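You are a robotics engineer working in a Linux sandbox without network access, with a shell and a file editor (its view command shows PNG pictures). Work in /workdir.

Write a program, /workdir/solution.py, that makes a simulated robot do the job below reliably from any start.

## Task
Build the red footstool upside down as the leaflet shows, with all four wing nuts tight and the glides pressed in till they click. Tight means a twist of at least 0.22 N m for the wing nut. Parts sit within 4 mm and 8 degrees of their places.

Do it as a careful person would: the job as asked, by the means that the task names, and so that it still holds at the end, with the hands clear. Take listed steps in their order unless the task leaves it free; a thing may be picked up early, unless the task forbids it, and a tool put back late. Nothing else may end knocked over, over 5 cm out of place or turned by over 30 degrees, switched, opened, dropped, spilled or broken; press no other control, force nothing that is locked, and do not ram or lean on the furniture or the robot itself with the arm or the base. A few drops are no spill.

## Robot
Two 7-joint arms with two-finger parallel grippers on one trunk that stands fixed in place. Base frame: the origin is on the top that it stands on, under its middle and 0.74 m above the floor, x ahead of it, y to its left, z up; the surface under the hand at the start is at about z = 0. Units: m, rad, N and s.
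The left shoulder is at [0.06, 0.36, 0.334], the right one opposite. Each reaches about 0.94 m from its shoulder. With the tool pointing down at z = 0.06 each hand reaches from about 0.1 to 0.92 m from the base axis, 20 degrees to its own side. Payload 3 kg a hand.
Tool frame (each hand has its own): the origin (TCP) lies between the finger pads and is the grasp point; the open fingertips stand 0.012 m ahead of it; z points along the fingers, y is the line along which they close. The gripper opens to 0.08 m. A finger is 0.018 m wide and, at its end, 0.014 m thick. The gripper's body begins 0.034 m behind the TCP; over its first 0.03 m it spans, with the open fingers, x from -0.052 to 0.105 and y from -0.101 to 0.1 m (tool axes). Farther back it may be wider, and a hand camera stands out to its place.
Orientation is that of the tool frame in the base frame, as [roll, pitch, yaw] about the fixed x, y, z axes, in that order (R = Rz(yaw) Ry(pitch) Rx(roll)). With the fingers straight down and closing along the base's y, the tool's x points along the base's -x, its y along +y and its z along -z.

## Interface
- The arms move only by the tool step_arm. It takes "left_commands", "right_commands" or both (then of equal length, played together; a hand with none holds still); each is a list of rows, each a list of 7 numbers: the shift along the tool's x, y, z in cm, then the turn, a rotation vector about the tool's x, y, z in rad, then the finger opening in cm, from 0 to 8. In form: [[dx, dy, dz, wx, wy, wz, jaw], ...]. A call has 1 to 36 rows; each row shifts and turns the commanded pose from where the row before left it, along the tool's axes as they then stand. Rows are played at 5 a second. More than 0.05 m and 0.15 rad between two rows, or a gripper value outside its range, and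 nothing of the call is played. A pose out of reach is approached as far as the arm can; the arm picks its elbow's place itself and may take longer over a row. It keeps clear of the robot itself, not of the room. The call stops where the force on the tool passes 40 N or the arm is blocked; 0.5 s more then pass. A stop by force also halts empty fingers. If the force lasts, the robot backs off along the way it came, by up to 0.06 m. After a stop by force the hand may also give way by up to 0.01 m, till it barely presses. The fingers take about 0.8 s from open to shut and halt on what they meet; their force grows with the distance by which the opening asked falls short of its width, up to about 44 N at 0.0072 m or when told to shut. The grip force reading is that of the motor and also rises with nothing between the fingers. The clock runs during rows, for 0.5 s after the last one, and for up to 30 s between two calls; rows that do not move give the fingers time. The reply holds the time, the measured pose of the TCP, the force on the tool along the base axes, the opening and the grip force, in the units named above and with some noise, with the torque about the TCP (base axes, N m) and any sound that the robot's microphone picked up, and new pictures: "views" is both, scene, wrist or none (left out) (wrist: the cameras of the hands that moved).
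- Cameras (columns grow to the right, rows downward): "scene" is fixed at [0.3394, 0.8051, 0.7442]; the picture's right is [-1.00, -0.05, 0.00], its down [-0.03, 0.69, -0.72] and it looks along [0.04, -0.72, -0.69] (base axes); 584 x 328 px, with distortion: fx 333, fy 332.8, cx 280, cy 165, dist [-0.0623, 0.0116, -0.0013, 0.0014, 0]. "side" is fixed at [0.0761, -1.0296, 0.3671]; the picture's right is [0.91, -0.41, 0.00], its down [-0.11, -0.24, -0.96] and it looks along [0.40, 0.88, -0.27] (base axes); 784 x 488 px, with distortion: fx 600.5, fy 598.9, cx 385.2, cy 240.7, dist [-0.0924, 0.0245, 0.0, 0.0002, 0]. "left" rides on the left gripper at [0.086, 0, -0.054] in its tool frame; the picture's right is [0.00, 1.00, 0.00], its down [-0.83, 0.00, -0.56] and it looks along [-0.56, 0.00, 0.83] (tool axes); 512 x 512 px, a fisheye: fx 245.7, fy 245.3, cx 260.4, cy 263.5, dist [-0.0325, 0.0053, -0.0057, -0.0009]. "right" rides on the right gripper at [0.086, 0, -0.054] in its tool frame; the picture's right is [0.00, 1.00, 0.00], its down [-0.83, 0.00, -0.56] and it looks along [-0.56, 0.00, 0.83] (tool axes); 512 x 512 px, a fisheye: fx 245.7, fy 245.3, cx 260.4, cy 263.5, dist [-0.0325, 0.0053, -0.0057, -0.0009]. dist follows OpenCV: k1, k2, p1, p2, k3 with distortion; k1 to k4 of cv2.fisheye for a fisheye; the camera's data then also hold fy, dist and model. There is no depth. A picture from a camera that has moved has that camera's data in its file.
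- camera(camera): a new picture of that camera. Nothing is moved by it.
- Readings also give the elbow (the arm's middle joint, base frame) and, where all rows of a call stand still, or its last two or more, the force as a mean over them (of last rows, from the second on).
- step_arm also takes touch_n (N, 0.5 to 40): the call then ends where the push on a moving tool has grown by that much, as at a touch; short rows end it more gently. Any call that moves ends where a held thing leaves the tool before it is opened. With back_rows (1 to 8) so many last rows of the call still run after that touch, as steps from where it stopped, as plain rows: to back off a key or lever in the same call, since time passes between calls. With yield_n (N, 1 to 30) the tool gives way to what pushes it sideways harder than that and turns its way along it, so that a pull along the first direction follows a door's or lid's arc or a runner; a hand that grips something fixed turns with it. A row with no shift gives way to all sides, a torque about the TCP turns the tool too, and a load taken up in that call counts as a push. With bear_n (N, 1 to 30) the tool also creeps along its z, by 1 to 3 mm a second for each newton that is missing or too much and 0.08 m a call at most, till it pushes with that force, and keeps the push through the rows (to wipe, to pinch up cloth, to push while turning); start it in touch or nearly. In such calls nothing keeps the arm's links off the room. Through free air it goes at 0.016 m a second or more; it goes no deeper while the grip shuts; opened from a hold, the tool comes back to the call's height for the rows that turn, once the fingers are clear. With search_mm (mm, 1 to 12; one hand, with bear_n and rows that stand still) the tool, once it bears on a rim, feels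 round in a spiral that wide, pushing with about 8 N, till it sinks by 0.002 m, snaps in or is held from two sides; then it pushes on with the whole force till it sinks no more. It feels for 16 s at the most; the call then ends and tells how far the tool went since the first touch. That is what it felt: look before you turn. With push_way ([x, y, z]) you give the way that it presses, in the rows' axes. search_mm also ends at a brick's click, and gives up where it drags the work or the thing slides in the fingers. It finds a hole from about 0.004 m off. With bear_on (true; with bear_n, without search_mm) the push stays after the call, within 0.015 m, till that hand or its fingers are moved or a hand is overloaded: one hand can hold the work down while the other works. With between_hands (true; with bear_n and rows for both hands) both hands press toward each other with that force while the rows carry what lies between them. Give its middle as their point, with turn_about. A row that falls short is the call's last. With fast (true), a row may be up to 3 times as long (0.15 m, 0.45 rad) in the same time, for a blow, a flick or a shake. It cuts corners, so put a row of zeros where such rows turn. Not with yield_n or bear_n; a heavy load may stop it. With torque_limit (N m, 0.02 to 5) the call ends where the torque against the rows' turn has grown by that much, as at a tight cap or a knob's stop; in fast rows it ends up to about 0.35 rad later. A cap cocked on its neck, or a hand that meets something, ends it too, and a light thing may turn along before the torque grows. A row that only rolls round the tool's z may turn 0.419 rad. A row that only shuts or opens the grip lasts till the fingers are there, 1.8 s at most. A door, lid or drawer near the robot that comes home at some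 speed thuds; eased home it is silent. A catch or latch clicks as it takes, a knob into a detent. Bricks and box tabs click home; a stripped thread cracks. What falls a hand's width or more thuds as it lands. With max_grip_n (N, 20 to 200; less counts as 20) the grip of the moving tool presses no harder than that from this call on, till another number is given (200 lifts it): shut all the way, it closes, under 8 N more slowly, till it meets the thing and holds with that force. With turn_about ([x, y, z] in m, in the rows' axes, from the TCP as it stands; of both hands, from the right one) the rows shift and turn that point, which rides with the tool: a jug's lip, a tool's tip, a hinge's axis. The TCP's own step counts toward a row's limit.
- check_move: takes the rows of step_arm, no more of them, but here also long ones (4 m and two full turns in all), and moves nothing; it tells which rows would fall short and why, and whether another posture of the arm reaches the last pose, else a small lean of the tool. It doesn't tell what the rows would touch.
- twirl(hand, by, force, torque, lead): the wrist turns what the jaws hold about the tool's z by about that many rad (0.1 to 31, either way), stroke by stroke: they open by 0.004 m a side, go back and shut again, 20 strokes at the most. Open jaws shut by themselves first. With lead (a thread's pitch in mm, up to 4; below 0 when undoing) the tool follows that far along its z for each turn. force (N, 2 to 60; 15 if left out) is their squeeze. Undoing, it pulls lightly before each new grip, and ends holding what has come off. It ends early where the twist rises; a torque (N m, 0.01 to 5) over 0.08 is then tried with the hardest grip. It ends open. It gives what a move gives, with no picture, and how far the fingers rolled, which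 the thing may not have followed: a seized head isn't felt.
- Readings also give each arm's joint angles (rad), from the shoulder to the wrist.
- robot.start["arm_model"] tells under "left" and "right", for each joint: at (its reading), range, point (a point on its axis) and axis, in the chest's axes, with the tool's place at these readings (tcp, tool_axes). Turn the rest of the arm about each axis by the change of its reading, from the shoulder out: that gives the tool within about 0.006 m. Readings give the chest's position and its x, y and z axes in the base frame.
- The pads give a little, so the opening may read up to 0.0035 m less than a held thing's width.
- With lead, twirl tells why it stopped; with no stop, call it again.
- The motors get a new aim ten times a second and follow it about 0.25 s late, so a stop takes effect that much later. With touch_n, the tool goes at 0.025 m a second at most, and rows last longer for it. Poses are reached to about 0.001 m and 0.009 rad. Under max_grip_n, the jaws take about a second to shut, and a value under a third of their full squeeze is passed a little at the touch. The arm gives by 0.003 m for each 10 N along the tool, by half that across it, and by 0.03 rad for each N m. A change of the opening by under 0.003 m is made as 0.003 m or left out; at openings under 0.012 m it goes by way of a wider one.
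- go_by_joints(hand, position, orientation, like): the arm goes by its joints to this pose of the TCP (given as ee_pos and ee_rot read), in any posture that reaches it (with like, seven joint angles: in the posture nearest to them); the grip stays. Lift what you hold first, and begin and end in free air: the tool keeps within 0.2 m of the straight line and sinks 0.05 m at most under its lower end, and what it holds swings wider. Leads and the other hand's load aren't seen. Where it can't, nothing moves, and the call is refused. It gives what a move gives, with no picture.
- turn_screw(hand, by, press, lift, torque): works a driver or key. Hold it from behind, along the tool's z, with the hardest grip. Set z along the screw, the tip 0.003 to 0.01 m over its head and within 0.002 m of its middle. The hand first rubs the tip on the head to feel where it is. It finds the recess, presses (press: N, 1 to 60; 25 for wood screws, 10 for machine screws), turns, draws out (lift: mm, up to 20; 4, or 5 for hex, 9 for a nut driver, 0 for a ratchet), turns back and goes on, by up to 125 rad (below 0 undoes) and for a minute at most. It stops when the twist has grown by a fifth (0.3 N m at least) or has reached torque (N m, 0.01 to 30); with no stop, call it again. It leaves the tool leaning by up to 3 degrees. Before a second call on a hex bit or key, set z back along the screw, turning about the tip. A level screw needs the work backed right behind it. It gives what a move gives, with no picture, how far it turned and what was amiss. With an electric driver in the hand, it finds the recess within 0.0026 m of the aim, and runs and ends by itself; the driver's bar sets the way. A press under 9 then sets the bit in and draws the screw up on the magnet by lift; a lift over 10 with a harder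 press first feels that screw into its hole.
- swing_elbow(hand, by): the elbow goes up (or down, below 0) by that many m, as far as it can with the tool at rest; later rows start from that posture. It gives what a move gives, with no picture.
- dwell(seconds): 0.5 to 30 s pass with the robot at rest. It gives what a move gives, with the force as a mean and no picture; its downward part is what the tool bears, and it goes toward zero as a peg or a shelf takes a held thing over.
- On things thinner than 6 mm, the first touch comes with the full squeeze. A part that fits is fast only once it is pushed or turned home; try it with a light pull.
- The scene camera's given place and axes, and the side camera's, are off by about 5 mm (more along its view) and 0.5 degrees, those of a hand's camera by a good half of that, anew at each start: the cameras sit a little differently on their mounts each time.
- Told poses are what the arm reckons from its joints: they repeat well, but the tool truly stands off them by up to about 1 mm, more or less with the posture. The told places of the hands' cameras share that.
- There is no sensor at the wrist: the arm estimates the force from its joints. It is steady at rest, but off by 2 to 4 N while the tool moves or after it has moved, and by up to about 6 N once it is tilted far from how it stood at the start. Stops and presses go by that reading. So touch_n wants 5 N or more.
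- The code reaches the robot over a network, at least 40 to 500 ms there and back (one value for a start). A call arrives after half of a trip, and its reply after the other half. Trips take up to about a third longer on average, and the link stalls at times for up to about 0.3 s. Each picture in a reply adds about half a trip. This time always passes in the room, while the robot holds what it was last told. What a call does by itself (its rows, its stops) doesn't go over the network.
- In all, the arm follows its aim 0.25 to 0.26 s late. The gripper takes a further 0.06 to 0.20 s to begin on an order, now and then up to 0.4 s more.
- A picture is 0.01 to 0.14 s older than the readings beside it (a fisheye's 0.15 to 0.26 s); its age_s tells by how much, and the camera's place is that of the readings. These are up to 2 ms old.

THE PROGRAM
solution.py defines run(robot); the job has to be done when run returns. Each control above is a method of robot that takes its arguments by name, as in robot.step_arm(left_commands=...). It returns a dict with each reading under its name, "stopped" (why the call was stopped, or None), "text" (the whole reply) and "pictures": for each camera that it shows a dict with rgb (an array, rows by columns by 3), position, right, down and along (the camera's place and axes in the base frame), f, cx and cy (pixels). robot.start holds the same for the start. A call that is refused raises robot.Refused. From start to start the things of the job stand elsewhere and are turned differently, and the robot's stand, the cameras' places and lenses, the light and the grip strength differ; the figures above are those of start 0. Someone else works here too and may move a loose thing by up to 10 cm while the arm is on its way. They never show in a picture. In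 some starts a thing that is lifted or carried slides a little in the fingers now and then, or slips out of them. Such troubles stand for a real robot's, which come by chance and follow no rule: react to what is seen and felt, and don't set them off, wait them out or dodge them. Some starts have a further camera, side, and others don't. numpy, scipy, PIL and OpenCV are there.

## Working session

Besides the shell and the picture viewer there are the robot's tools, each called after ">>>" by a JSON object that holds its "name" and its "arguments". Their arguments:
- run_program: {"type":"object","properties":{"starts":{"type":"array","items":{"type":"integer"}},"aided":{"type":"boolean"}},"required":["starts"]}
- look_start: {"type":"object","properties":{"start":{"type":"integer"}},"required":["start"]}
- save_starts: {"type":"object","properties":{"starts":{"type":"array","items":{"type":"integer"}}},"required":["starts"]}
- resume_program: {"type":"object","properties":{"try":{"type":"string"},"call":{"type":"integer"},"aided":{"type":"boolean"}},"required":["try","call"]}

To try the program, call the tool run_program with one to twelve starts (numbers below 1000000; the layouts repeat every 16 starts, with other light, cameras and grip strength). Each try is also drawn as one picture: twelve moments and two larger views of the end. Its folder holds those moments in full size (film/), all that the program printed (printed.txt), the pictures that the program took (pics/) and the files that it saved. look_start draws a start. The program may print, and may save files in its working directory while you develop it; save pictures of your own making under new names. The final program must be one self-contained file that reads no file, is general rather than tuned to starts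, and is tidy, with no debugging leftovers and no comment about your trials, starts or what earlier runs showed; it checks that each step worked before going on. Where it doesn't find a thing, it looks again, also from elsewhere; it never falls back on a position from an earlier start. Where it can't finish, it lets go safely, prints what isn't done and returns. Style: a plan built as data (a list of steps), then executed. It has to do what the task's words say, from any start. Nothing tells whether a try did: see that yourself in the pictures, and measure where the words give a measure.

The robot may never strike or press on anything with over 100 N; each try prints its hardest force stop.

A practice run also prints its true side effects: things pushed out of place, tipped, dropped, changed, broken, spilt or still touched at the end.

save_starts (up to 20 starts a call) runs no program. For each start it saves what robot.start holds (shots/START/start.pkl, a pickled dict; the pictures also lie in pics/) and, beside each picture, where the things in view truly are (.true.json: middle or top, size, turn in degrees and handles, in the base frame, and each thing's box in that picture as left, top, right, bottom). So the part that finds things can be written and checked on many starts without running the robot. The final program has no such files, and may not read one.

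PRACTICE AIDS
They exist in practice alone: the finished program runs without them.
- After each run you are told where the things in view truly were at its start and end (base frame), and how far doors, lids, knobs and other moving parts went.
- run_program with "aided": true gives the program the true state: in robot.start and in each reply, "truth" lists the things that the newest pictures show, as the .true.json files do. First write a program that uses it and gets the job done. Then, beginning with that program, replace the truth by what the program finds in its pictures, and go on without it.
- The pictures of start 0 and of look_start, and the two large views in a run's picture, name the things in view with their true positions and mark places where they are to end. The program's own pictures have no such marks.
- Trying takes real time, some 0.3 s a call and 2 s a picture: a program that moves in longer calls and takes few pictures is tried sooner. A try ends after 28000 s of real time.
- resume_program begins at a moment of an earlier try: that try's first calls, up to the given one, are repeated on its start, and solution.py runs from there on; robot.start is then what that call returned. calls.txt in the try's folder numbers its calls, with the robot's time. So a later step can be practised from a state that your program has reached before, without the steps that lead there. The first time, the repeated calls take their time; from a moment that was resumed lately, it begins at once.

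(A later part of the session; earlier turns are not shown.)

```bash
cd /workdir && cat src/30_room.py src/40_view.py
```

```text
# ---------------------------------------------------------------- clearances and paths

BASE_BALLS = np.array([(0, 0, 0.03, 0.075), (0, 0, 0.09, 0.068), (-0.08, 0, 0.03, 0.09), (0, 0, 0.15, 0.06),
                       (0, 0, 0.21, 0.06)])
HAND_BALLS = np.array([(0, -0.07, -0.07, 0.05), (0, 0, -0.07, 0.055), (0, 0.07, -0.07, 0.05), (0.085, 0, -0.065, 0.03),
                       (0, -0.04, -0.01, 0.028), (0, 0.04, -0.01, 0.028)])
FAR = 0.04          # clearances are told up to here
OWN_MARGIN = 0.012  # kept from the robot itself on top of any other margin
WALL = 0.86


class Room:
    """What one arm has to keep clear of, while the other stands still."""

    def __init__(self, arm, other, bodies):
        self.chain = arm.chain
        self.cloud = np.concatenate([apply(b.T, b.shape.cloud) for b in bodies])
        self.owners = np.concatenate([np.full(len(b.shape.cloud), id(b)) for b in bodies])
        self.tree = cKDTree(self.cloud, balanced_tree=False)
        frames = other.chain.frames(other.q)
        bases = [BASE_BALLS[:, :3] + a.chain.shoulder * (1, 1, 0) for a in (arm, other)]
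        self.balls = np.concatenate(bases + [other.chain.balls(frames), apply(frames[7], HAND_BALLS[:, :3])])
        self.radii = np.concatenate([BASE_BALLS[:, 3], BASE_BALLS[:, 3], BALL_RADIUS, HAND_BALLS[:, 3]])

    def around_tool(self, T, solids, but=None, table=0.0):
        """The clearance of solids that ride on the tool from all things but one, and from the table, eased by table."""
        corners = apply(T, solids.corners)
        least = min(FAR, corners[:, 2].min() + table, WALL - corners[:, 0].max())
        low, high = corners.min(0) - FAR, corners.max(0) + FAR
        near = np.flatnonzero(self.cloud[:, 2] > low[2])
        near = near[((self.cloud[near] > low) & (self.cloud[near] < high)).all(1) & (self.owners[near] != id(but))]
        return min(least, solids.nearest(apply(inv(T), self.cloud[near])))

    def around_arm(self, postures, solids):
        """The clearance of the links from things, and of the links and the tool from the robot itself."""
        frames = self.chain.frames(postures)
        balls, tools = self.chain.balls(frames), inv(frames[:, 7])
        moving, near_end, far_end = BALL_LINK > 1, BALL_LINK < 2, BALL_LINK > 3
        things = self.tree.query(balls[:, moving], distance_upper_bound=0.07 + FAR)[0]
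        things = np.minimum(things, np.minimum(balls[:, moving, 2], WALL - balls[:, moving, 0])) - BALL_RADIUS[moving]
        fixed = np.concatenate([np.broadcast_to(self.balls, (len(balls),) + self.balls.shape), balls[:, near_end]], 1)
        radii = np.concatenate([self.radii, BALL_RADIUS[near_end]])
        far = norm(balls[:, far_end, None] - fixed[:, None]) - BALL_RADIUS[far_end, None] - radii
        elbow = norm(balls[:, moving & ~far_end, None] - self.balls) - BALL_RADIUS[moving & ~far_end, None] - self.radii
        tool = solids.distance(apply(tools, fixed).reshape(-1, 3)).reshape(len(balls), -1) - radii
        own = np.minimum.reduce([far.min((1, 2)), elbow.min((1, 2)), tool.min(1)]) - OWN_MARGIN
        return np.minimum(things.min(1), own).clip(max=FAR)

    def around(self, postures, solids):
        tools = self.chain.frames(postures)[:, 7]
        return np.minimum(self.around_arm(postures, solids), [self.around_tool(T, solids) for T in tools])

    def column(self, T, high, solids, but, near, margin):
        """The best posture from which the tool goes straight down by high to T, with its cost, or None."""
        postures = self.chain.postures(T, 48)
        postures = postures[self.chain.slack(postures) > 0.06]
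        least = FAR
        for height in np.linspace(0, high, int(high / 0.02) + 2) if len(postures) else ():
            least = min(least, self.around_tool(raised(T, height), solids, but, table=0.008))
            if least < margin:
                return None
        costs = 0.6 * (1 - self.chain.slack(postures) / 0.5).clip(0) ** 2 + 0.1 * np.abs(postures[:, 2]) + 0.03 * norm(postures - near)
        order = np.argsort(costs)
        order = np.concatenate([order[:12:2], order[12::max(1, len(order) // 10)]])
        if not len(order):
            return None
        way, miss = self.chain.follow(postures[order], [raised(T, h) for h in np.linspace(0, high, 5)])
        good = (miss < 0.001) & (self.chain.slack(way).min(1) > 0.05) & (np.abs(np.diff(way, axis=1)).max((1, 2)) < 0.2 + high)
        if not good.any():
            return None
        way, costs = way[good], costs[order][good]
        room = self.around_arm(way[:, ::2].reshape(-1, 7), solids).reshape(-1, 3).min(1)
        costs += 1.5 * (1 - room / 0.03).clip(0) ** 2 + 0.6 * (1 - self.chain.slack(way).min(1) / 0.3).clip(0) ** 2 + 9 * (room < 0.002)
        best = costs.argmin()
        return (way[best, -1], costs[best] + 1.5 * max(0, 1 - least / 0.012) ** 2) if room[best] >= 0.002 else None

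    def free_between(self, a, b, solids, margins):
        """Whether the move by joints from posture a to b is one that the robot takes, and keeps its margins."""
        tools = self.chain.frames(np.linspace(a, b, 9))[:, 7]
        length = norm(np.diff(apply(tools, solids.corners), axis=0)).sum(0).max()
        shares = np.linspace(0, 1, int(length / 0.025) + 3)
        postures = a + shares[:, None] * (b - a)
        tools = self.chain.frames(postures)[:, 7]
        places = tools[:, :3, 3]
        if norm(places - np.linspace(places[0], places[-1], len(places))).max() > 0.17 \
                or places[:, 2].min() < places[[0, -1], 2].min() - 0.04:
            return False
        need = np.minimum(margins[0] + shares * length * 0.15, margins[1] + (1 - shares) * length * 0.15).clip(max=0.025)
        if (self.around_arm(postures, solids) < need - 0.01).any():
            return False
        return all(self.around_tool(tools[k], solids) >= need[k] for k in np.argsort(np.abs(shares - 0.5)))

    def stations(self, start, goal, rng, count):
        """Postures to pass through: above the two ends, in the open, and at random."""
        out = []
        for q, other in ((start, goal), (goal, start)):
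            T = self.chain.frames(q)[7]
            outward = unit((T[:3, 3] - self.chain.shoulder) * (1, 1, 0))
            stretch = 0.5 - norm((T[:3, 3] - self.chain.shoulder)[:2])
            for height, share in itertools.product((0.08, 0.17, 0.28), (0, 0.6)):
                way = [pose((Z * height + outward * stretch * share) * s) @ T for s in np.linspace(0.2, 1, 5)]
                out.append(self.chain.follow(q, way)[0][-1])
            out += [np.append(station[:6], other[6]) for station in out[-4:]]
        out += [a + s * (b - a) for a, b in zip(out[:6], out[10:16]) for s in (0.33, 0.67)]
        for _ in range(count):
            out.append(start + rng.random() * (goal - start) + rng.normal(size=7) * (0.4, 0.4, 0.4, 0.4, 0.5, 0.5, 0.5))
        out = np.array(out)
        return out[self.chain.slack(out) > 0.03]

    def path(self, start, goal, solids, rng):
        """Postures that lead to the goal by free moves of the joints, or None."""
        ends = (self.around(np.array([start, goal]), solids) - 0.002).clip(max=0.025)
        if self.free_between(start, goal, solids, ends):
            return [goal]
        for count in (0, 60, 200):
            stations = self.stations(start, goal, rng, count)
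            room = self.around(stations, solids)
            nodes = np.concatenate([[start, goal], stations[room > 0.015]])
            margins = np.concatenate([ends, (room[room > 0.015] - 0.002).clip(max=0.025)])
            cost, tried = np.abs(nodes[:, None] - nodes).max(-1) + 0.3 * norm(nodes[:, None] - nodes) + 0.7, set()
            cost[0, 1] = cost[1, 0] = 0
            while len(tried) < 150 + 3 * count:
                length, after = dijkstra(cost, indices=1, return_predecessors=True)
                if np.isinf(length[0]):
                    break
                route = [0]
                while route[-1] != 1:
                    route.append(after[route[-1]])
                for i, j in zip(route, route[1:]):
                    if (i, j) not in tried and not self.free_between(nodes[i], nodes[j], solids, margins[[i, j]]):
                        cost[i, j] = cost[j, i] = 0
                    tried |= {(i, j), (j, i)}
                    if cost[i, j] == 0:
                        break
                else:
                    return list(nodes[route[1:]])
        return None


# ---------------------------------------------------------------- pictures

TONES = np.array([(1 / 3, 1 / 3, 1 / 3), (1, 0, -1), (1, -1, 0)], np.float32)  # brightness, warmth, redness
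RIM = 250  # px; the fisheye's picture ends here


def ramp(value, low, high):
    return ((value - low) / (high - low)).clip(0, 1)


def likeness(colour, tones):
    """How far tones, with the table's brightness as 1, look like a colour."""
    light, warm, red = np.moveaxis(tones, -1, 0)
    warm, red = warm / (light + 0.1), red / (light + 0.1)
    if colour == 'wood':
        return ramp(warm, 0.12, 0.26) * ramp(red - 0.7 * warm, 0.04, -0.02)
    if colour == 'brass':
        return ramp(warm, 0.15, 0.35) * ramp(red - 0.41 * warm, 0.04, 0.0)
    if colour == 'red':
        return ramp(red, 0.15, 0.35) * ramp(red - 0.7 * warm, -0.02, 0.03)
    if colour == 'white':
        return ramp(light, 1.0, 1.3) * ramp(np.abs(warm), 0.3, 0.18)
    return ramp(np.abs(warm) + np.abs(red), 0.16, 0.08) * ramp(light, 0.3, 0.5)  # grey


@dataclass
class Lens:
    """How a hand's camera truly sits, against where it is told to be, and its colour cast."""
    shift: np.ndarray = field(default_factory=lambda: np.zeros(6))
    gains: np.ndarray = field(default_factory=lambda: np.ones(3, np.float32))


class View:
    """One picture of a hand's camera, with what of the robot stands in the way."""

    def __init__(self, picture, lens, tool, opening, balls):
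        self.rgb, self.lens, self.tool, self.balls = picture['rgb'], lens, tool, balls
        self.told = pose(picture['position'])
        left, _, right = np.linalg.svd(np.array([picture['right'], picture['down'], picture['along']]).T)
        self.told[:3, :3] = left @ right
        self.focus, self.centre = np.array([picture['f'], picture['fy']]), np.array([picture['cx'], picture['cy']])
        self.bend = np.append(picture['dist'][::-1], 1)
        self.hand = Solids(p for p in hand_solids(opening).pieces if p[0][0, 3] < 0.03).moved(tool)
        self.shift = np.zeros(6)
        self.develop()

    def develop(self):
        tones = (self.rgb * self.lens.gains) @ TONES.T
        light, warm, _ = tones[40:330:4, 60:450:4].reshape(-1, 3).T
        grey = np.abs(warm) < 0.12 * light
        self.tones = tones / max(60, np.percentile(light[grey], 70) if grey.any() else 0)

    @property
    def T(self):
        shift = self.lens.shift + self.shift
        return self.told @ pose(shift[:3], shift[3:])

    def project(self, points):
        c = apply(inv(self.T), points)
        off = np.maximum(norm(c[..., :2]), 1e-9)
        angle = np.arctan2(off, c[..., 2]).clip(max=1.3)
        return self.centre + self.focus * c[..., :2] * (angle * np.polyval(self.bend, angle ** 2) / off)[..., None]

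    def rays(self, pixels):
        flat = (pixels - self.centre) / self.focus
        angle = off = np.maximum(norm(flat), 1e-9)
        for _ in range(6):
            angle = (off / np.polyval(self.bend, angle ** 2)).clip(max=1.3)
        return np.concatenate([flat * (np.sin(angle) / off)[..., None], np.cos(angle)[..., None]], -1) @ self.T[:3, :3].T

    def read(self, pixels, image=None):
        image, flat = self.tones if image is None else image, np.float32(pixels).reshape(-1, 2)
        rows = np.resize(flat, (len(flat) // 1024 + 1, 1024, 2))
        values = cv2.remap(image, rows, None, cv2.INTER_LINEAR, borderMode=cv2.BORDER_REPLICATE)
        return values.reshape(-1, *image.shape[2:])[:len(flat)].reshape(pixels.shape[:-1] + image.shape[2:])

    def depths(self, bodies):
        """How far the view reaches before it meets the robot or these bodies, for each square of 4 pixels."""
        eye, size = self.T[:3, 3], self.rgb.shape[0] // 4
        way = self.rays(np.mgrid[:size, :size][::-1].reshape(2, -1).T * 4 + 1.5)
        to = self.balls[:, :3] - eye
        along = way @ to.T
        hit = (norm(to) ** 2 - along ** 2 < self.balls[:, 3] ** 2) & (along > -self.balls[:, 3])
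        depth = np.where(hit, along - self.balls[:, 3], 9).min(1)
        depth[self.hand.hides(eye + 0.25 * way, eye, 0.001)] = 0
        for body in bodies:
            cloud = apply(body.T, body.shape.cloud)
            column, row = (self.project(cloud) // 4).astype(int).clip(0, size - 1).T
            np.minimum.at(depth, row * size + column, norm(cloud - eye))
        depth[norm(np.mgrid[:size, :size].reshape(2, -1).T * 4 + 2 - 2.0 * size) > RIM] = 0
        return cv2.erode(np.float32(depth).reshape(size, size), np.ones((3, 3), np.uint8))

    def shows(self, points, bodies=(), grow=0.0):
        """Which points are in the picture, and hidden neither by the robot nor by these bodies."""
        seen, eye = norm(self.project(points) - np.array(self.rgb.shape[1::-1]) / 2) < RIM, self.T[:3, 3]
        if not seen.any():
            return seen
        way, depth = unit(points - eye), norm(points - eye)

        def meet(spheres):
            to = spheres[:, :3] - eye
            along = way @ to.T
            return (norm(to) ** 2 - along ** 2 < spheres[:, 3] ** 2) & (along > -spheres[:, 3]), along - depth[:, None]

        hit, beyond = meet(self.balls)
        seen &= ~(hit & (beyond < 0)).any(1)
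        seen[seen] = ~self.hand.hides(points[seen], eye, 0.001)
        spheres = np.array([(*b.middle, b.shape.radius + grow) for b in bodies]).reshape(-1, 4)
        hit, beyond = meet(spheres)
        hit &= beyond < spheres[:, 3]
        for k in np.flatnonzero(hit[seen].any(0)):
            test, into = seen & hit[:, k], inv(bodies[k].T)
            seen[test] = ~bodies[k].shape.solids.hides(apply(into, points[test]), apply(into, eye), grow)
        return seen


# ---------------------------------------------------------------- fitting models to the edges in pictures

class Trace:
    """The edges that a body should show in a view, and how strong the picture's edges are across each."""
    STEP = 0.5

    def __init__(self, body, view, others, reach):
        self.body, self.view, shape, eye = body, view, body.shape, apply(inv(body.T), view.T[:3, 3])
        point, way, out, rim, colour = shape.lines(eye)
        across = unit(np.cross(way, eye - point))
        across *= np.where((across * out).sum(1) < 0, -1, 1)[:, None]
        keep = (norm(np.cross(way, unit(eye - point))) > 0.3) & ~shape.solids.hides(point + across * 3e-4 * rim[:, None], eye, -4e-4)
        keep[keep] = view.shows(apply(body.T, point[keep]), [b for b in others if b is not body], 5e-4)
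        self.local, self.rim, colour = point[keep], rim[keep], colour[keep]
        self.points, way, across = apply(body.T, self.local), way[keep] @ body.T[:3, :3].T, across[keep] @ body.T[:3, :3].T
        self.pixels, ahead, aside = view.project(self.points + np.stack([0 * way, way, across]) * 1e-4)
        along = unit(ahead - self.pixels)
        self.normals = along[:, ::-1] * (1, -1)
        scale = ((aside - self.pixels) * self.normals).sum(1) / 1e-4
        self.normals *= np.sign(scale)[:, None]
        self.pull = across * np.abs(scale)[:, None]  # px across the edge for each metre that the point moves
        self.offsets = np.arange(-reach, reach + 0.1, self.STEP)
        wide = np.arange(-reach - 2, reach + 2.1, self.STEP)
        tones = view.read(self.pixels[:, None, None] + wide[:, None, None] * self.normals[:, None, None]
                          + np.array([-1, 0, 1])[:, None] * along[:, None, None]).mean(2)
        self.inside, self.outside = tones[:, :-8], tones[:, 8:]
        level = tones[:, :, 0].mean(1, keepdims=True) + 0.25
        self.strength = norm(tones[:, 5:-3] - tones[:, 3:-5]) / level
        for name in set(colour) - {'any'}:
            inside, outside = self.inside[colour == name], self.outside[colour == name]
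            if name == 'dark':
                proper = ramp((outside[..., 0] + 0.05) / (inside[..., 0] + 0.05), 1.0, 1.15)
            else:
                inside, outside = (likeness(shape.colour if name == 'own' else name, t) for t in (inside, outside))
                proper = inside * (1 - 0.6 * outside)
            self.strength[colour == name] *= 0.15 + 0.85 * proper
        self.firm = np.where(colour == 'any', 0.5, 1.0)

    def __len__(self):
        return len(self.points)

    def by_body(self):
        """How the edges move across themselves as the body shifts and turns about its middle, in base axes."""
        return np.hstack([self.pull, np.cross(self.points - self.body.middle, self.pull)])

    def by_camera(self):
        T = self.view.T
        return -np.hstack([self.pull @ T[:3, :3], np.cross(self.points - T[:3, 3], self.pull) @ T[:3, :3]])

    def peaks(self, width):
        """The likeliest edge near each sample: how far off it is, and how clear from 0 to 1."""
        s, rows = self.strength, np.arange(len(self))
        crest = (s[:, 1:-1] >= s[:, :-2]) & (s[:, 1:-1] > s[:, 2:])
        k = (crest * s[:, 1:-1] * np.exp(-0.5 * (self.offsets[1:-1] / width) ** 2)).argmax(1)
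        a, b, c = (s[rows, k + i] for i in range(3))
        found = self.offsets[k + 1] + self.STEP * (0.5 * (a - c) / np.minimum(a - 2 * b + c, -1e-6)).clip(-1, 1)
        return found, crest[rows, k] * ramp(b, 0.03, 0.2)


def nudge(body, step):
    middle = body.middle
    body.T = pose(middle + step[:3], step[3:]) @ pose(-middle) @ body.T


def strayed(body, home):
    """The step that has led from the pose home to the body's."""
    return np.concatenate([body.middle - apply(home, body.shape.middle), rotvec(body.T @ inv(home))])


def leeway(shift, turn, axes=np.eye(3)):
    """Six steps (columns) by which a pose may be off: mm and degrees, along and about these axes."""
    return np.kron(np.eye(2), axes[:3, :3]) * np.concatenate([np.ones(3) * shift * MM, np.ones(3) * turn * DEG])


def seek(body, views, others, free):
    """Moves the body to where its edges match best within about twice its leeway."""
    traces = [t for t in (Trace(body, v, others, 0) for v in views) if len(t)]
    if not traces:
        return
    reach = int(np.clip(2.2 * np.percentile(np.concatenate([norm(t.by_body() @ free) for t in traces]), 90), 3, 40))
    traces = [Trace(body, t.view, others, reach) for t in traces]
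    moves = np.concatenate([t.by_body() @ free for t in traces]) / Trace.STEP
    strength = np.tanh(np.concatenate([t.strength for t in traces]) / 0.25)
    pick = np.random.default_rng(0).permutation(len(moves))[:300]
    moves, strength, rng = np.float32(moves[pick]), strength[pick], np.random.default_rng(1)
    trials, starts = np.vstack([np.zeros(6), rng.normal(size=(1500, 6))]), np.arange(len(pick)) * strength.shape[1]
    for spread in (0.4, 0.2, 0.1, 0.05, 0):
        blurred = ndimage.gaussian_filter1d(strength, max(1.0, spread * reach * 0.6), axis=1)
        blurred[:, [0, -1]] = blurred.mean()
        index = (np.float32(trials) @ moves.T + reach / Trace.STEP + 0.5).clip(0, strength.shape[1] - 1).astype(np.int32)
        worth = blurred.ravel()[index + starts].mean(1) * (1 - 0.006 * (trials ** 2).sum(1))
        best = trials[np.argsort(-worth)[:25]]
        trials = np.vstack([best, np.repeat(best, 24, 0) + rng.normal(size=(600, 6)) * spread])
    nudge(body, free @ best[0])


def equations(trace, width):
    """Offsets of the picture's edges from the model's, and the weights that they deserve."""
    found, clear = trace.peaks(width)
    return found, clear * trace.firm / (1 + (found / (0.4 * width)) ** 2) ** 2


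def fit(body, views, others, free, coarse=True):
    """Fits the body's pose to the views within its leeway; its score becomes the share of its outline that is seen."""
    home = body.T
    if coarse:
        seek(body, views, others, free)
    for width in (2.5, 1.8, 1.3, 1.3):
        traces = [t for t in (Trace(body, v, others, 4) for v in views) if len(t)]
        if not traces:
            body.score = 0.0
            return body
        views, J = [t.view for t in traces], np.concatenate([t.by_body() for t in traces]) @ free
        found, weight = np.hstack([equations(t, width) for t in traces])
        nudge(body, free @ np.linalg.solve(J.T * weight @ J + np.eye(6), J.T * weight @ found
                                           - np.linalg.solve(free, strayed(body, home))))
    found, clear = np.hstack([t.peaks(1.3) for t in traces])
    worth = np.concatenate([t.firm ** 2 for t in traces])[:, None] \
        * (unit(np.concatenate([t.pull for t in traces])) @ body.T[:3, :3]) ** 2
    met, due = np.sqrt(clear) * ramp(np.abs(found), 1.5, 0.7) @ worth, worth.sum(0)
    overall = met.sum() / (due.sum() + 3)
    body.score = float(overall + ((met + 2 * overall) / (due + 2)).min()) / 2
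    return body


def calibrate(bodies, views, others, widths=(4, 3, 2.5, 2, 1.5, 1.3, 1.3)):
    """Fits bodies that rest on the table and the places of the cameras together."""
    lenses, homes = list({id(v.lens): v.lens for v in views}.values()), [b.T for b in bodies]
    owners = bodies + lenses + views
    column = {id(owner): 6 * k + np.arange(6) for k, owner in enumerate(owners)}
    spread = np.concatenate([np.diag(leeway((5, 5, 0.1), (0.05, 0.05, 5)))] * len(bodies)
                            + [np.diag(leeway(4, 0.3))] * len(lenses) + [np.diag(leeway(0.1, 0.02))] * len(views))
    for width in widths:
        state = np.concatenate([strayed(b, home) for b, home in zip(bodies, homes)] + [o.shift for o in lenses + views])
        H, g = np.diag(spread ** -2), -state / spread ** 2
        for body, view in itertools.product(bodies, views):
            trace = Trace(body, view, others, int(2 * width) + 1)
            if len(trace):
                found, weight = equations(trace, width)
                J = np.hstack([trace.by_body(), trace.by_camera(), trace.by_camera()])
                k = np.concatenate([column[id(owner)] for owner in (body, view.lens, view)])
                H[np.ix_(k, k)] += J.T * weight @ J
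                g[k] += J.T * weight @ found
        steps = np.linalg.solve(H, g).reshape(-1, 6)
        for body, step in zip(bodies, steps):
            nudge(body, step)
        for owner, step in zip(lenses + views, steps[len(bodies):]):
            owner.shift = owner.shift + step


def balance(views):
    """Takes the colour cast out of one camera's views: the table is grey."""
    table = np.stack(np.meshgrid(np.arange(0.08, 0.56, 0.02), np.arange(-0.44, 0.45, 0.02), [0]), -1).reshape(-1, 3)
    colours = np.concatenate([v.read(v.project(table[v.shows(table)]), v.rgb) for v in views]) + 1.0
    casts = np.log(colours / colours.mean(1, keepdims=True))
    usual = norm(casts - np.median(casts, 0)) < 0.08
    views[0].lens.gains = np.float32(np.exp(-np.median(casts[usual], 0)))
    for view in views:
        view.develop()
```

```bash
cd /workdir && cat src/45_find.py src/50_arm.py
```

```text
# ---------------------------------------------------------------- finding things

class Hull:
    """For each cell of a region, how well it has a colour in all the views that show it."""

    def __init__(self, views, colour, known, region, pitch=0.003, strict=1.2):
        self.low, self.pitch = np.array(region[0]), pitch
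        blocks = np.ceil((np.array(region[1]) - self.low) / pitch / 4).astype(int)
        masks, depths = [self.verdicts(v, colour, pitch) for v in views], [v.depths(known) for v in views]

        def poll(cells, judge, leave):
            votes = np.zeros((len(cells), 2))
            for view, mask, depth in zip(views, masks, depths):
                alive = np.flatnonzero(votes[:, 1] < leave)
                points = self.low + cells[alive] * pitch
                pixels, far = view.project(points), norm(points - view.T[:3, 3])
                column, row = (pixels // 4).astype(int).clip(0, len(depth) - 1).T
                votes[alive] += (far < depth[row, column] + 0.008)[:, None] * judge(view, mask, pixels, far)
            return votes[:, 0] * (votes[:, 1] < leave), votes[:, 1]

        def nearby(view, mask, pixels, far):
            away = cv2.distanceTransform(np.uint8(mask[..., 1] > 0.5), cv2.DIST_L2, 3)
            near = view.read(pixels, away) * far < 3.2 * pitch * view.focus[0]
            return np.stack([near, ~near], 1)

        cells = np.indices(blocks).reshape(3, -1).T * 4
        cells = cells[poll(cells + 1.5, nearby, 1.5)[0] >= min(2, len(views))]
        cells = (cells[:, None] + np.indices((4, 4, 4)).reshape(3, -1).T).reshape(-1, 3)
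        hits, misses = poll(cells, lambda view, mask, pixels, far: view.read(pixels, mask), 2.5 / strict)
        value = np.exp(-strict * misses) * ramp(hits, 0.6 if len(views) > 1 else 0, min(1.8, len(views)))
        self.grid = np.zeros(blocks * 4 + 2, np.uint8)
        self.grid[tuple(cells.T + 1)] = value * 255
        self.points = self.low + cells[value > 0.3] * pitch
        for body in known:
            self.clear(body)

    @staticmethod
    def verdicts(view, colour, pitch):
        """How far each pixel speaks for the colour and how far against it; glare speaks for nothing."""
        like, light = likeness(colour, view.tones), view.tones[..., 0]
        if colour == 'white' and pitch < 0.005:
            like *= ramp(light * 100 / cv2.medianBlur(np.uint8((light * 100).clip(1, 255)), 61), 1.08, 1.2)
        glare = ramp(light, 1.25, 1.4) * (colour in ('wood', 'brass'))
        return np.float32(np.stack([like, (1 - like) * (1 - glare)], -1))

    def cells(self, points):
        cells = ((points - self.low) / self.pitch + 1.5).astype(np.int32)
        return tuple(cells[..., k].clip(0, self.grid.shape[k] - 1) for k in range(3))

    def clear(self, body, margin=0.003):
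        near = np.flatnonzero(norm(self.points - body.middle) < body.shape.radius + margin)
        near = near[body.shape.solids.distance(apply(inv(body.T), self.points[near])) < margin]
        self.grid[self.cells(self.points[near])] = 0
        self.points = np.delete(self.points, near, 0)

    def match(self, turns, places, points):
        return self.grid[self.cells(np.einsum('nij,mj->nmi', turns, points, optimize=True) + places[:, None])].mean(1) / 255

    def propose(self, shape, probes, rests, rng, count=40000):
        """Poses at which the shape fills the hull best, one for each place; rests None allows any turn and height."""
        inside, outside = (p - shape.middle for p in probes)
        if rests is None:
            points, turns = self.points, Rotation.random(count, rng).as_matrix()
        else:
            points, rest = self.points, np.array(rests)[rng.integers(len(rests), size=count)]
            turns = (spin(rng.uniform(0, 2 * np.pi, count)) @ rest)[:, :3, :3]
            heights = rest[:, 2, :3] @ shape.middle + rest[:, 2, 3]
            levels = np.unique((heights + turns[:, 2] @ inside[0]).round(3))
            points = points[np.abs(points[:, 2:] - levels).min(1) < 1.5 * self.pitch]
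        if not len(points):
            return []
        places = points[rng.integers(len(points), size=count)] - turns @ inside[0]
        loose = np.ones(6) if rests is None else np.array([1, 1, 0, 0, 0, 1])
        if rests is not None:
            places[:, 2] = heights
        keep = np.argsort(0.5 * self.match(turns, places, outside[:8]) - self.match(turns, places, inside[:12]))[:2500]
        turns, places = turns[keep], places[keep]
        for spread in (0.006, 0.004, 0.003, 0.002, 0.001, 0):
            worth = self.match(turns, places, inside) - 0.7 * self.match(turns, places, outside)
            order, best = np.argsort(-worth), []
            while len(order) and len(best) < 10:
                near = norm(places[order] - places[order[0]]) < 0.02
                best.append(order[near][:4 if spread else 1])
                order = order[~near]
            best = np.concatenate(best)
            steps = rng.normal(size=(len(best), 30, 6)) * loose * spread * (np.arange(30) > 0)[:, None]
            turns, places, worth = turns[best], places[best], worth[best]
            if spread:
                turns = Rotation.from_rotvec(steps[..., 3:].reshape(-1, 3) / shape.radius).as_matrix() @ np.repeat(turns, 30, 0)
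                places = (places[:, None] + steps[..., :3]).reshape(-1, 3)
        return [pose(place, rotvec(turn)) @ pose(-shape.middle) for turn, place in zip(turns[worth > 0.25], places[worth > 0.25])]


def spread_out(points, count):
    """So many of the points, the first near their middle and each next as far from the others as can be."""
    chosen, far = [], -norm(points - points.mean(0))
    for k in range(count):
        chosen.append(points[far.argmax()])
        far = np.minimum(far if k else np.inf, norm(points - chosen[-1]))
    return np.array(chosen)


def probes_of(shape):
    """Points that have the shape's colour, and points next to them that have not."""
    if shape is TOP:
        return [spread_out(np.array([e.point for e in outline(rectangle(x, y), FELT)]), 50) for x, y in ((283, 213), (255, 184))]
    if shape is LEAFLET:
        rims = [np.array([e.point for e in outline(rectangle(240 + d, 420 + d, 120), 0) if e.point[0] < 0.2]) for d in (-16, 30)]
        return [spread_out(apply(turned(Y, -60 * DEG), rim), 50) for rim in rims]
    if shape is GLIDE:
        return [np.concatenate([ring(count) * r + Z * z for count, r, z in rings]) * MM
                for rings in (((1, 0, 20), (11, 9, 20), (6, 5, 20)), ((12, 17, 20), (6, 9, 32), (6, 9, 8)))]
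    inside, outside = shape.cloud - shape.normals * 0.0017, shape.cloud + shape.normals * 0.006
    return spread_out(inside[shape.solids.distance(inside) < -0.001], 50), spread_out(outside[shape.solids.distance(outside) > 0.005], 80)


def resting(shape, axis, angle):
    T = turned(axis, angle * DEG)
    return raised(T, -apply(T, shape.cloud)[:, 2].min())


STOCK = {TOP: 1, LEAFLET: 1, PLATE: 1, LEG: 4, LONG_RAIL: 2, BAR: 1, LONG_CLEAT: 1, SHORT_CLEAT: 1, NOTCHED_RAIL: 2, NUT: 4, GLIDE: 4}
PROBES = {shape: probes_of(shape) for shape in STOCK}
ON_TABLE, ANYHOW = leeway((3, 3, 0.1), (0.05, 0.05, 3)), leeway(3, 4)


def overlap(a, b):
    """The share of one body's surface that lies well inside the other."""
    if norm(a.middle - b.middle) > a.shape.radius + b.shape.radius:
        return 0.0
    return max((q.shape.solids.distance(apply(inv(q.T) @ p.T, (p.shape.cloud - 0.002 * p.shape.normals)[::5])) < 0).mean()
               for p, q in ((a, b), (b, a)))


def slot_shades(leg, views, others):
    """For each side of a leg's block, how much darker its middle is than its flanks, and how well that is seen."""
    shades, weights = np.zeros((2, 4))
    points = np.array([(BLOCK / 2 + 0.7, y, z) for y in (0, -12, 12) for z in np.linspace(SLOT_FOOT + 8, BLOCK_TOP - 5, 8)]) * MM
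    for k, view in itertools.product(range(4), views):
        T = leg.T @ turned(Z, k * np.pi / 2)
        spots = apply(T, points)
        facing = unit(view.T[:3, 3] - spots[4]) @ T[:3, 0]
        if facing > 0.15:
            seen = view.shows(spots, [b for b in others if b is not leg] + [leg], -3e-4).reshape(3, -1).all(0)
            light = np.log(view.read(view.project(spots))[:, 0] + 0.05).reshape(3, -1)[:, seen]
            weight = facing * 0.3 / norm(view.T[:3, 3] - spots[4]) / 8
            shades[k] += weight * (light[1:].min(0) - light[0]).clip(-0.2, 0.5).sum()
            weights[k] += weight * seen.sum()
    return shades / np.maximum(weights, 1e-6), weights


def turn_to_slots(leg, views, others):
    """Turns a leg's model so that its slots lie where the dark stripes are; tells how sure that is."""
    shades, weights = slot_shades(leg, views, others)
    evidence = (shades - 0.1).clip(-0.1, 0.1) / 0.1 * weights
    pairs = evidence + np.roll(evidence, -1)
    leg.T = leg.T @ turned(Z, pairs.argmax() * np.pi / 2)
    return np.diff(np.sort(pairs))[-1]


def settle(body, views, others, free):
    """Fits a newly found body, also turned over in the ways that leave its bulk the same."""
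    fit(body, views, others, free)
    if body.shape is LEG:
        turn_to_slots(body, views, others)
        return fit(body, views, others, free, coarse=False)
    if body.shape in (LONG_RAIL, NOTCHED_RAIL) and free is ANYHOW:
        twin = Body(body.shape, body.T @ at(z=RAIL_TOP) @ turned(X, np.pi))
        return max(body, fit(twin, views, others, free, coarse=False), key=lambda b: b.score)
    return body


def table_ends(views):
    """The y at which the grey table ends on the right and on the left."""
    ys = np.arange(-0.9, 0.9, 0.01)
    spots = np.stack(np.meshgrid(np.arange(0.05, 0.6, 0.02), ys, [0]), -1).reshape(-1, 3)
    grey, shown = np.zeros((2, len(ys)))
    for view in views:
        seen = view.shows(spots)
        grey += (seen * likeness('grey', view.read(view.project(spots)))).reshape(len(ys), -1).sum(1)
        shown += seen.reshape(len(ys), -1).sum(1)
    beyond = ndimage.median_filter(grey / (shown + 1), 5) < 0.25
    return max(ys[beyond & (ys < -0.4)], default=-0.9), min(ys[beyond & (ys > 0.4)], default=0.9)


def discover(shapes, views, bodies, fixed, region, rng, least):
    """Looks in the views for those things of these shapes that the bodies lack, and adds them."""
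    def lacking(shape):
        return STOCK[shape] - sum(b.shape is shape for b in bodies)

    for colour in dict.fromkeys(shape.colour for shape in shapes):
        kinds = [shape for shape in shapes if shape.colour == colour and lacking(shape)]
        large = TOP in kinds or LEAFLET in kinds
        hull = kinds and Hull(views, colour, bodies + fixed, region, *((0.005, 0.4) if large else ()))
        for free, shape in itertools.product((ON_TABLE,) if large else (ON_TABLE, ANYHOW), kinds):
            refused = []
            for _ in range(STOCK[shape] + 1):
                poses = hull.propose(shape, PROBES[shape], [np.eye(4)] if free is ON_TABLE else None, rng) if lacking(shape) else []
                poses = [T for T in poses if all(np.greater(gap(T, R), (0.005, 0.15)).any() for R in refused)]
                found = [settle(Body(shape, T), views, bodies + fixed, free) for T in poses[:lacking(shape) + 1]]
                refused += poses[:len(found)]
                for body in sorted(found, key=lambda b: -b.score):
                    if DEBUG and body.score > 0.3: print('   ', shape.name, free is ANYHOW, body.middle, round(body.score, 2))
                    if lacking(shape) and body.score > least and all(overlap(body, b) < 0.15 for b in bodies):
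                        bodies.append(body)
                        hull.clear(body)
DEBUG = False


# ---------------------------------------------------------------- moving an arm

class Trouble(Exception):
    """Something did not go as planned; the message tells what."""


class Arm:
    """One arm: its readings, what it holds, and its basic moves."""

    def __init__(self, robot, hand):
        self.robot, self.hand, self.chain, self.lens = robot, hand, Chain(robot.start, hand), Lens()
        self.opening, self.held, self.in_hand = 0.08, None, np.eye(4)
        self.note(robot.start)

    def note(self, reply):
        self.q, self.T = np.array(reply[self.hand + '_joint angles']), pose(reply[self.hand + '_ee_pos'])
        self.T[:3, :3] = Rotation.from_euler('xyz', reply[self.hand + '_ee_rot']).as_matrix()
        self.width, self.force = reply[self.hand + '_gripper_width'], np.array(reply[self.hand + '_contact_force'])
        self.torque = np.array(reply[self.hand + '_ft_torque'])
        if self.held:
            self.held.T = self.T @ self.in_hand
        LOG(self, reply)
        return reply

    @property
    def solids(self):
        hand = hand_solids(max(self.width, self.opening))
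        return hand + self.held.shape.solids.moved(self.in_hand) if self.held else hand

    def play(self, poses, **options):
        """Takes the tool through these poses, one for each row; the last reply tells what stopped it."""
        steps = [inv(A) @ B for A, B in zip([self.T] + poses, poses)]
        rows = [[*(step[:3, 3] * 100).tolist(), *rotvec(step).tolist(), self.opening * 100] for step in steps]
        for k in range(0, len(rows), 36):
            wanted = {'views': options.get('views', 'none') if k + 36 >= len(rows) else 'none'}
            reply = self.note(self.robot.step_arm(**{self.hand + '_commands': rows[k:k + 36], **options, **wanted}))
            if reply['stopped']:
                break
        return reply

    def move(self, goal, speed=0.1, rest=0, **options):
        """Takes the tool straight to the goal, easing in and out, and lets it rest for so many rows."""
        far, angle = gap(self.T, goal)
        count = int(np.ceil(max(far / speed * 5, angle / 0.085, 1)))
        shares = np.arange(1, count + 1) / count
        shares = shares if 'touch_n' in options else (shares + shares ** 2 * (3 - 2 * shares)) / 2
        return self.play([between(self.T, goal, s) for s in shares] + [goal] * rest, **options)

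    def glide(self, goal, speed=0.1, rest=0, **options):
        """A move through free air, which has to arrive."""
        reply = self.move(goal, speed, rest, **options)
        if reply['stopped'] or np.greater(gap(self.T, goal), (0.004, 0.03)).any():
            raise Trouble(f"the {self.hand} hand did not arrive ({reply['stopped'] or 'out of reach'})")
        return reply

    def aim(self, goal, speed=0.06):
        """A move through free air that is corrected till it ends as near the goal as the readings tell."""
        self.glide(goal, speed, 1)
        for _ in range(2):
            if np.greater(gap(self.T, goal), (0.00015, 0.0012)).any():
                self.glide(goal, speed, 1)

    def fingers(self, opening, **options):
        self.opening = float(np.clip(opening, 0, 0.08))
        return self.play([self.T], **options)

    def swing(self, q):
        T = self.chain.frames(q)[7]
        try:
            reply = self.note(self.robot.go_by_joints(hand=self.hand, position=T[:3, 3].tolist(), like=q.tolist(),
                                                      orientation=Rotation.from_matrix(T[:3, :3]).as_euler('xyz').tolist()))
        except self.robot.Refused as refusal:
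            raise Trouble(f'a move of the {self.hand} arm was refused ({refusal})')
        if reply['stopped'] or gap(self.T, T)[0] > 0.01:
            raise Trouble(f"the {self.hand} arm did not arrive ({reply['stopped']})")


def LOG(*a): pass
```

```bash
cd /workdir && cat src/60_plan.py src/70_shop.py; cat dev/dv.py dev/fake.py dev/t_survey.py
```

```text
# ---------------------------------------------------------------- grasps, and the choice of a way to move a part

class Grasp(NamedTuple):
    T: np.ndarray   # the tool's pose in the part's frame
    width: float
    cost: float


def grasps(shape, width, places, yaws, pitches):
    """Grasps from (x, z, cost) in mm, yaws and pitches in degrees, without those where the hand would touch the part."""
    hand, out = hand_solids((width + 8) * MM), []
    for (x, z, cost), yaw, pitch in itertools.product(places, yaws, pitches):
        T = hand_down((x * MM, 0, z * MM), yaw * DEG, pitch * DEG)
        if shape in (LONG_CLEAT, SHORT_CLEAT, NUT):
            T = raised(T, max(0, 0.001 - apply(T, hand.corners)[:, 2].min()))
        if hand.nearest(apply(inv(T), shape.cloud)) > 0.002:
            out.append(Grasp(T, width * MM, cost + abs(pitch) / 45 + (pitch / 60) ** 2 + 0.2 * (pitch < -25)))
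    return out


def both_ways(*values):
    return sorted({s * v for v in values for s in (-1, 1)})


GRASPS = {
    LEG: grasps(LEG, BEAD, [(0, 169, 0)], range(0, 360, 30), both_ways(0, 20, 35, 45, 60))
    + grasps(LEG, 27, [(0, 100, 0.3)], range(0, 360, 30), both_ways(62, 75)),
    LONG_RAIL: grasps(LONG_RAIL, RAIL, [(x, z, abs(x) / 60 + (z > 42) * 0.2) for x in both_ways(0, 15, 22, 28, 35) for z in (40, 46)],
                      (0, 180), both_ways(0, 12, 25)),
    NOTCHED_RAIL: grasps(NOTCHED_RAIL, RAIL, [(x, z, abs(x) / 100 + (z - 42) / 20) for x in both_ways(20, 25, 30, 35) for z in (42, 47, 51)],
                         (0, 180), (-25, -12, 0, 15, 20, 25, 30, 35)),
    LONG_CLEAT: grasps(LONG_CLEAT, CLEAT, [(x, 12, abs(x) / 60) for x in both_ways(0, 20, 26, 32)], (0, 180), both_ways(0, 12, 25, 40)),
    SHORT_CLEAT: grasps(SHORT_CLEAT, CLEAT, [(x, 12, abs(x) / 60) for x in both_ways(0, 12, 24)], (0, 180), both_ways(0, 12, 25, 40)),
    NUT: grasps(NUT, 13, [(0, 12, 0)], (0, 180), both_ways(0, 12, 25, 40)),
    GLIDE: grasps(GLIDE, CAP, [(0, 20, 0)], range(0, 360, 30), both_ways(0, 15, 30, 45, 60)),
}
SPARE, LET_GO = 0.016, 0.008  # how much wider than a part the fingers are when they take it and when they leave it
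HOVER = 0.065                 # a part is looked at from this far above its grasp


@dataclass(eq=False)
class Goal:
    """A pose for a part, the height from which it is lowered there, and how far it may be left to slide by itself."""
    T: np.ndarray
    high: float
    cost: float = 0.0
    slide: float = 0.0
    seat: object = None


@dataclass
class Way:
    cost: float
    arm: Arm
    body: Body
    grasp: Grasp
    goal: Goal
    over_part: np.ndarray
    over_goal: np.ndarray


class Planner:
    """Finds a hand and a grasp that suit both the place where a part is and the one where it is to go."""

    def __init__(self, rooms, active, barred):
        self.rooms, self.active, self.barred, self.known = rooms, active, barred, {}

    def access(self, arm, body, at_pose, grasp, opening, high, slide=0.0):
        key = arm, id(body) * (at_pose is body.T), at_pose.tobytes(), id(grasp), slide
            T, hand = raised(at_pose, slide) @ grasp.T, hand_solids(grasp.width + opening)
            found = T[2, 2] < -0.15 and abs(T[2, 1]) < 0.6 and self.rooms[arm].column(T, high - slide, hand, body, arm.q, 0.002)
            part = apply(at_pose, body.shape.cloud)
            clear = found and all(hand.nearest(apply(inv(raised(T, h)), part)) > 0.001 for h in (0.015, 0.035, 0.06))
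            self.known[key] = found if clear else None

    def taking(self, arm, body, grasp):
        return (arm, body, id(grasp)) not in self.barred and self.access(arm, body, body.T, grasp, SPARE, HOVER)

    def leaving(self, arm, body, grasp, goal):
        return self.access(arm, body, goal.T, grasp, LET_GO, goal.high, goal.slide)

    def direct(self, bodies, goals, patience=40):
        """The cheapest way to bring one of the bodies to one of the goals with a single grasp, or None."""
        options, best = [], None
        for arm, body, grasp, goal in itertools.product(self.rooms, bodies, GRASPS[bodies[0].shape], goals):
            ends = [(T @ grasp.T)[:3] for T in (body.T, goal.T)]
            spans = [norm(end[:2, 3] - 0.2 * end[:2, 2] - arm.chain.shoulder[:2]) for end in ends]
            if max(spans) < 0.84 and ends[0][2, 2] < -0.15:
                guess = grasp.cost + goal.cost + 0.4 * (arm is not self.active) + 1.5 * (1 + ends[0][2, 2]) + 0.3 * (1 - body.score)
                options.append((guess + sum(abs(s - 0.45) for s in spans), arm, body, grasp, goal))
        for guess, arm, body, grasp, goal in sorted(options, key=lambda option: option[0]):
            if best and (guess + 0.4 > best.cost or patience < 0):
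                break
            asked = len(self.known)
            leaving = self.leaving(arm, body, grasp, goal)
            taking = leaving and self.taking(arm, body, grasp)
            patience -= bool(best) * (len(self.known) - asked)
            if taking and (not best or guess + taking[1] + leaving[1] < best.cost):
                best = Way(guess + taking[1] + leaving[1], arm, body, grasp, goal, taking[0], leaving[0])
        return best


# ---------------------------------------------------------------- the workplace: what is known of it, and looking at it

STAND = Shape('stand', None, [rod(116, (0, 62), at(-20)), box((-70, 64), 72, (50, 125)),
                              box(56, 56, (0, 900), at(-22, 0, 110) @ turned(Y, -0.25))], step=0.008)
UNSEEN = Shape('unseen', None, [box((-100, 860), 1700, (230, 232)), box((600, 860), 1100, (300, 302))], step=0.02)
NEXT_TABLE = Shape('next table', None, [box((-50, 800), 340, (60, 62)), box((540, 800), 270, (0, 280))], step=0.015)
SURVEY = [((0.60, 0.36, 0.36), 30, 25), ((0.45, 0.10, 0.34), -80, 20), ((0.22, 0.05, 0.36), -80, 34),
          ((0.44, 0.12, 0.34), 80, 10), ((0.35, 0.54, 0.34), 80, 30)]  # the left hand's place, yaw and pitch
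PARKED = np.array([-1.0, -0.3, 0, 1.7, 0, 1.6, -0.5])


class Workplace:
    """The two arms and the things on the table."""

    def __init__(self, robot):
        self.arms, self.rng = [Arm(robot, hand) for hand in HANDS], np.random.default_rng(0)
        self.active, self.bodies, self.built = self.arms[0], [], {}
        self.fixed = [Body(STAND, np.eye(4)), Body(UNSEEN, np.eye(4))]
        self.ends, self.views = (-0.72, 0.72), []

    @property
    def top(self):
        return next(b for b in self.bodies if b.shape is TOP)

    @property
    def things(self):
        return self.bodies + self.fixed[:1]

    def loose(self, shape):
        return [b for b in self.bodies if b.shape is shape and b not in self.built.values()]

    def other(self, arm):
        return self.arms[1 - self.arms.index(arm)]

    def room(self, arm, parked=False):
        other = copy.copy(self.other(arm))
        other.q = PARKED if parked else other.q
        return Room(arm, other, [b for b in self.bodies if b is not arm.held] + self.fixed)

    def travel(self, arm, q):
        """Brings the arm to a posture, once the other one is out of the way."""
        if np.abs(self.other(arm).q - PARKED).max() > 0.3 and q is not PARKED:
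            self.travel(self.other(arm), PARKED)
        self.active = arm
        if np.abs(arm.q - q).max() > 0.01:
            path = self.room(arm).path(arm.q, q, arm.solids, self.rng)
            if not path:
                raise Trouble(f'the {arm.hand} arm finds no free path')
            for station in path:
                arm.swing(station)

    def visit(self, arm, T):
        """Brings the tool to a pose in free air, in the posture that suits it best."""
        found = self.room(arm, True).column(T, 0, arm.solids, None, arm.q, 0.01)
        if not found:
            raise Trouble(f'the {arm.hand} arm does not reach a place to look from')
        self.travel(arm, found[0])

    def look(self, arm, rest=2):
        reply = arm.play([arm.T] * rest, views='wrist')
        balls = [np.column_stack([a.chain.balls(a.chain.frames(a.q)), BALL_RADIUS])[:-3 if a is arm else None] for a in self.arms]
        balls += [BASE_BALLS + (*a.chain.shoulder[:2], 0, 0) for a in self.arms]
        other = self.other(arm)
        balls.append(np.column_stack([apply(other.T, HAND_BALLS[:, :3]), HAND_BALLS[:, 3]]))
        view = View(reply['pictures'][arm.hand], arm.lens, arm.T, arm.width, np.concatenate(balls))
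        self.views = self.views[-11:] + [view]
        return view

    def sweep(self):
        """Views of the whole table, by both hands."""
        views = []
        for arm in sorted(self.arms, key=lambda a: a is not self.active):
            side = 1 if arm.hand == 'left' else -1
            for (x, y, z), yaw, pitch in SURVEY:
                self.visit(arm, hand_down((x, y * side, z), yaw * side * DEG, pitch * DEG))
                views.append(self.look(arm))
        return views

    def region(self, high=0.2):
        return (-0.07, self.ends[0], 0), (0.8, self.ends[1], high)

    def search(self, shapes, views, region=None, least=0.55):
        discover(shapes, views, self.bodies, self.fixed[:1], region or self.region(), self.rng, least)

    def survey(self):
        """Finds the things on the table, and how the cameras sit on the hands."""
        views = self.sweep()
        for arm in self.arms:
            balance([v for v in views if v.lens is arm.lens])
        self.ends = table_ends(views)
        self.search([TOP], views, ((0, -0.6, 0.05), (0.8, 0.6, 0.085)), 0.2)
        if not self.bodies:
            raise Trouble('the top is not to be seen')
        calibrate(self.bodies, views, self.things, (6, 5, 4, 3, 2.5, 2, 1.5))
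        self.search([LEAFLET], views, ((0.4, self.ends[0], 0), (WALL, self.ends[1], 0.22)), 0.3)
        self.search([s for s in STOCK if s.colour == 'wood'], views, least=0.5)
        calibrate([b for b in self.bodies if on_table(b) and b.shape is not LEAFLET], views, self.things, (2.5, 2, 1.5, 1.3))
        self.search([NUT, GLIDE], views)
        self.fixed[1:] = [Body(NEXT_TABLE, pose((0, y + 0.22 * np.sign(y), 0))) for y in self.ends]


def on_table(body):
    return abs(body.T[2, 3]) < 0.001 and body.T[2, 2] > 0.9995
import sys, pickle, json, time, types, numpy as np, cv2
sys.path.insert(0, '/workdir/dev')
from lib import *
import lib
from mont import mont
np.set_printoptions(precision=3, suppress=True, linewidth=200)
SH = {'padded footstool top': TOP, 'turned leg': LEG, 'long rail': LONG_RAIL, 'notched rail': NOTCHED_RAIL, 'long cleat': LONG_CLEAT, 'short cleat': SHORT_CLEAT, 'wing nut': NUT, 'floor glide': GLIDE}
def truth(n): return json.load(open(f'/workdir/shots/{n % 16}/pics/000_scene.true.json'))['things']
BASES = np.concatenate([BASE_BALLS + (0.06, s * 0.36, 0, 0) for s in (1, -1)])
def survey(n):
    lenses = {h: Lens() for h in HANDS}
    views = [View(p, lenses[h], T, 0.08, BASES) for h, T, p in pickle.load(open(f'/workdir/data/survey{n}.pkl', 'rb'))]
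    balance(views[:5]); balance(views[5:])
    return views, lenses
def draw(view, bodies, around=None, size=60, zoom=8, others=None):
    if around is None: x0, y0, w = 0, 0, 512
    else:
        c = view.project(np.array(around)); x0, y0, w = int(c[0] - size), int(c[1] - size), 2 * size
    M = np.array([[zoom, 0, -x0 * zoom + (zoom - 1) / 2], [0, zoom, -y0 * zoom + (zoom - 1) / 2]], float)
    im = cv2.warpAffine(view.rgb, M, (int(w * zoom), int(w * zoom)), flags=cv2.INTER_CUBIC)
    for b in bodies:
        t = Trace(b, view, bodies if others is None else others, 3)
        for p, rim in zip(t.pixels @ M[:, :2].T + M[:, 2], t.rim):
            cv2.circle(im, (int(p[0] * 16), int(p[1] * 16)), int(16 * (1.4 if zoom > 3 else 0.7)), (0, 255, 255) if rim else (0, 255, 0), -1, cv2.LINE_AA, 4)
    return im
import pickle, sys, numpy as np, importlib.util
from scipy.spatial.transform import Rotation
sp=importlib.util.spec_from_file_location('sol','/workdir/solution.py'); S=importlib.util.module_from_spec(sp); sys.modules['sol']=S; sp.loader.exec_module(S)
class Fake:
    class Refused(Exception): pass
    def __init__(s,n): s.start=pickle.load(open(f'/workdir/shots/{n}/start.pkl','rb')); s.r=dict(s.start)
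    def go_by_joints(s,hand,position,orientation,like):
        s.r={**s.r,hand+'_ee_pos':position,hand+'_ee_rot':orientation,hand+'_joint angles':like}; return s.r
    def dwell(s,seconds): return s.r
    def camera(s,camera): return s.r
if __name__=='__main__': S.run(Fake(int(sys.argv[1])))

import pickle, time
class A0:
    def __init__(s, robot, hand):
        s.robot, s.hand, s.chain = robot, hand, Chain(robot.start, hand); s.take(robot.start)
    def take(s, r):
        s.q = np.array(r[s.hand + '_joint angles']); s.T = pose(r[s.hand + '_ee_pos']); s.T[:3, :3] = Rotation.from_euler('xyz', r[s.hand + '_ee_rot']).as_matrix()

UNKNOWN = Shape('unknown', None, [box((-100, 860), 1700, (230, 232)), box((600, 860), 1100, (300, 302)), box((-100, 70), 110, (0, 130)),
       rod(60, (0, 900), at(-20, 0, 100) @ turned(Y, -0.25))], step=0.02)
SURVEY = [((0.60, 0.36, 0.36), 30, 25), ((0.45, 0.10, 0.34), -80, 20), ((0.22, 0.05, 0.36), -80, 34), ((0.44, 0.12, 0.34), 80, 10), ((0.35, 0.54, 0.34), 80, 30)]
PARK = np.array([-1.0, -0.3, 0, 1.7, 0, 1.6, -0.5])

def run(robot):
    arms = [A0(robot, h) for h in HANDS]
    rng = np.random.default_rng(0); log = open('log.txt', 'w'); views = []
    def travel(a, q):
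        o = arms[1 - arms.index(a)]
        t = time.process_time()
        path = Room(a, o, [Body(UNKNOWN, np.eye(4))]).path(a.q, q, hand_solids(0.08), rng)
        print('path', path and len(path), time.process_time() - t, file=log)
        for w in path:
            T = a.chain.frames(w)[7]; q0 = a.q
            r = robot.go_by_joints(hand=a.hand, position=T[:3, 3].tolist(), orientation=Rotation.from_matrix(T[:3, :3]).as_euler('xyz').tolist(), like=w.tolist())
            a.take(r)
            print(r['time'], r['stopped'], np.abs(w - q0).max().round(2), (a.q - w).round(3), np.round(gap(a.T, T), 4), file=log)
    travel(arms[1], PARK)
    for a, side in zip(arms, (1, -1)):
        for (x, y, z), yaw, pitch in SURVEY:
            T = hand_down((x, y * side, z), yaw * DEG * side, pitch * DEG)
            Q = a.chain.postures(T, 200)
            room = Room(a, arms[1 - arms.index(a)], [Body(UNKNOWN, np.eye(4))]).around_arm(Q, hand_solids(0.08))
            cost = norm(Q - a.q) * 0.3 - 3 * a.chain.slack(Q).clip(max=0.4) - 50 * room + np.abs(Q[:, 2])
            travel(a, Q[cost.argmin()])
            r = robot.dwell(seconds=0.5); a.take(r)
            print('  dwell', np.round(gap(a.T, T), 4), a.q, file=log)
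            r = robot.camera(camera=a.hand)
            views.append((a.hand, a.T, r['pictures'][a.hand]))
        travel(a, PARK)
    pickle.dump(views, open('survey.pkl', 'wb'))
    print(r['text'], file=log)
    log.close()
```

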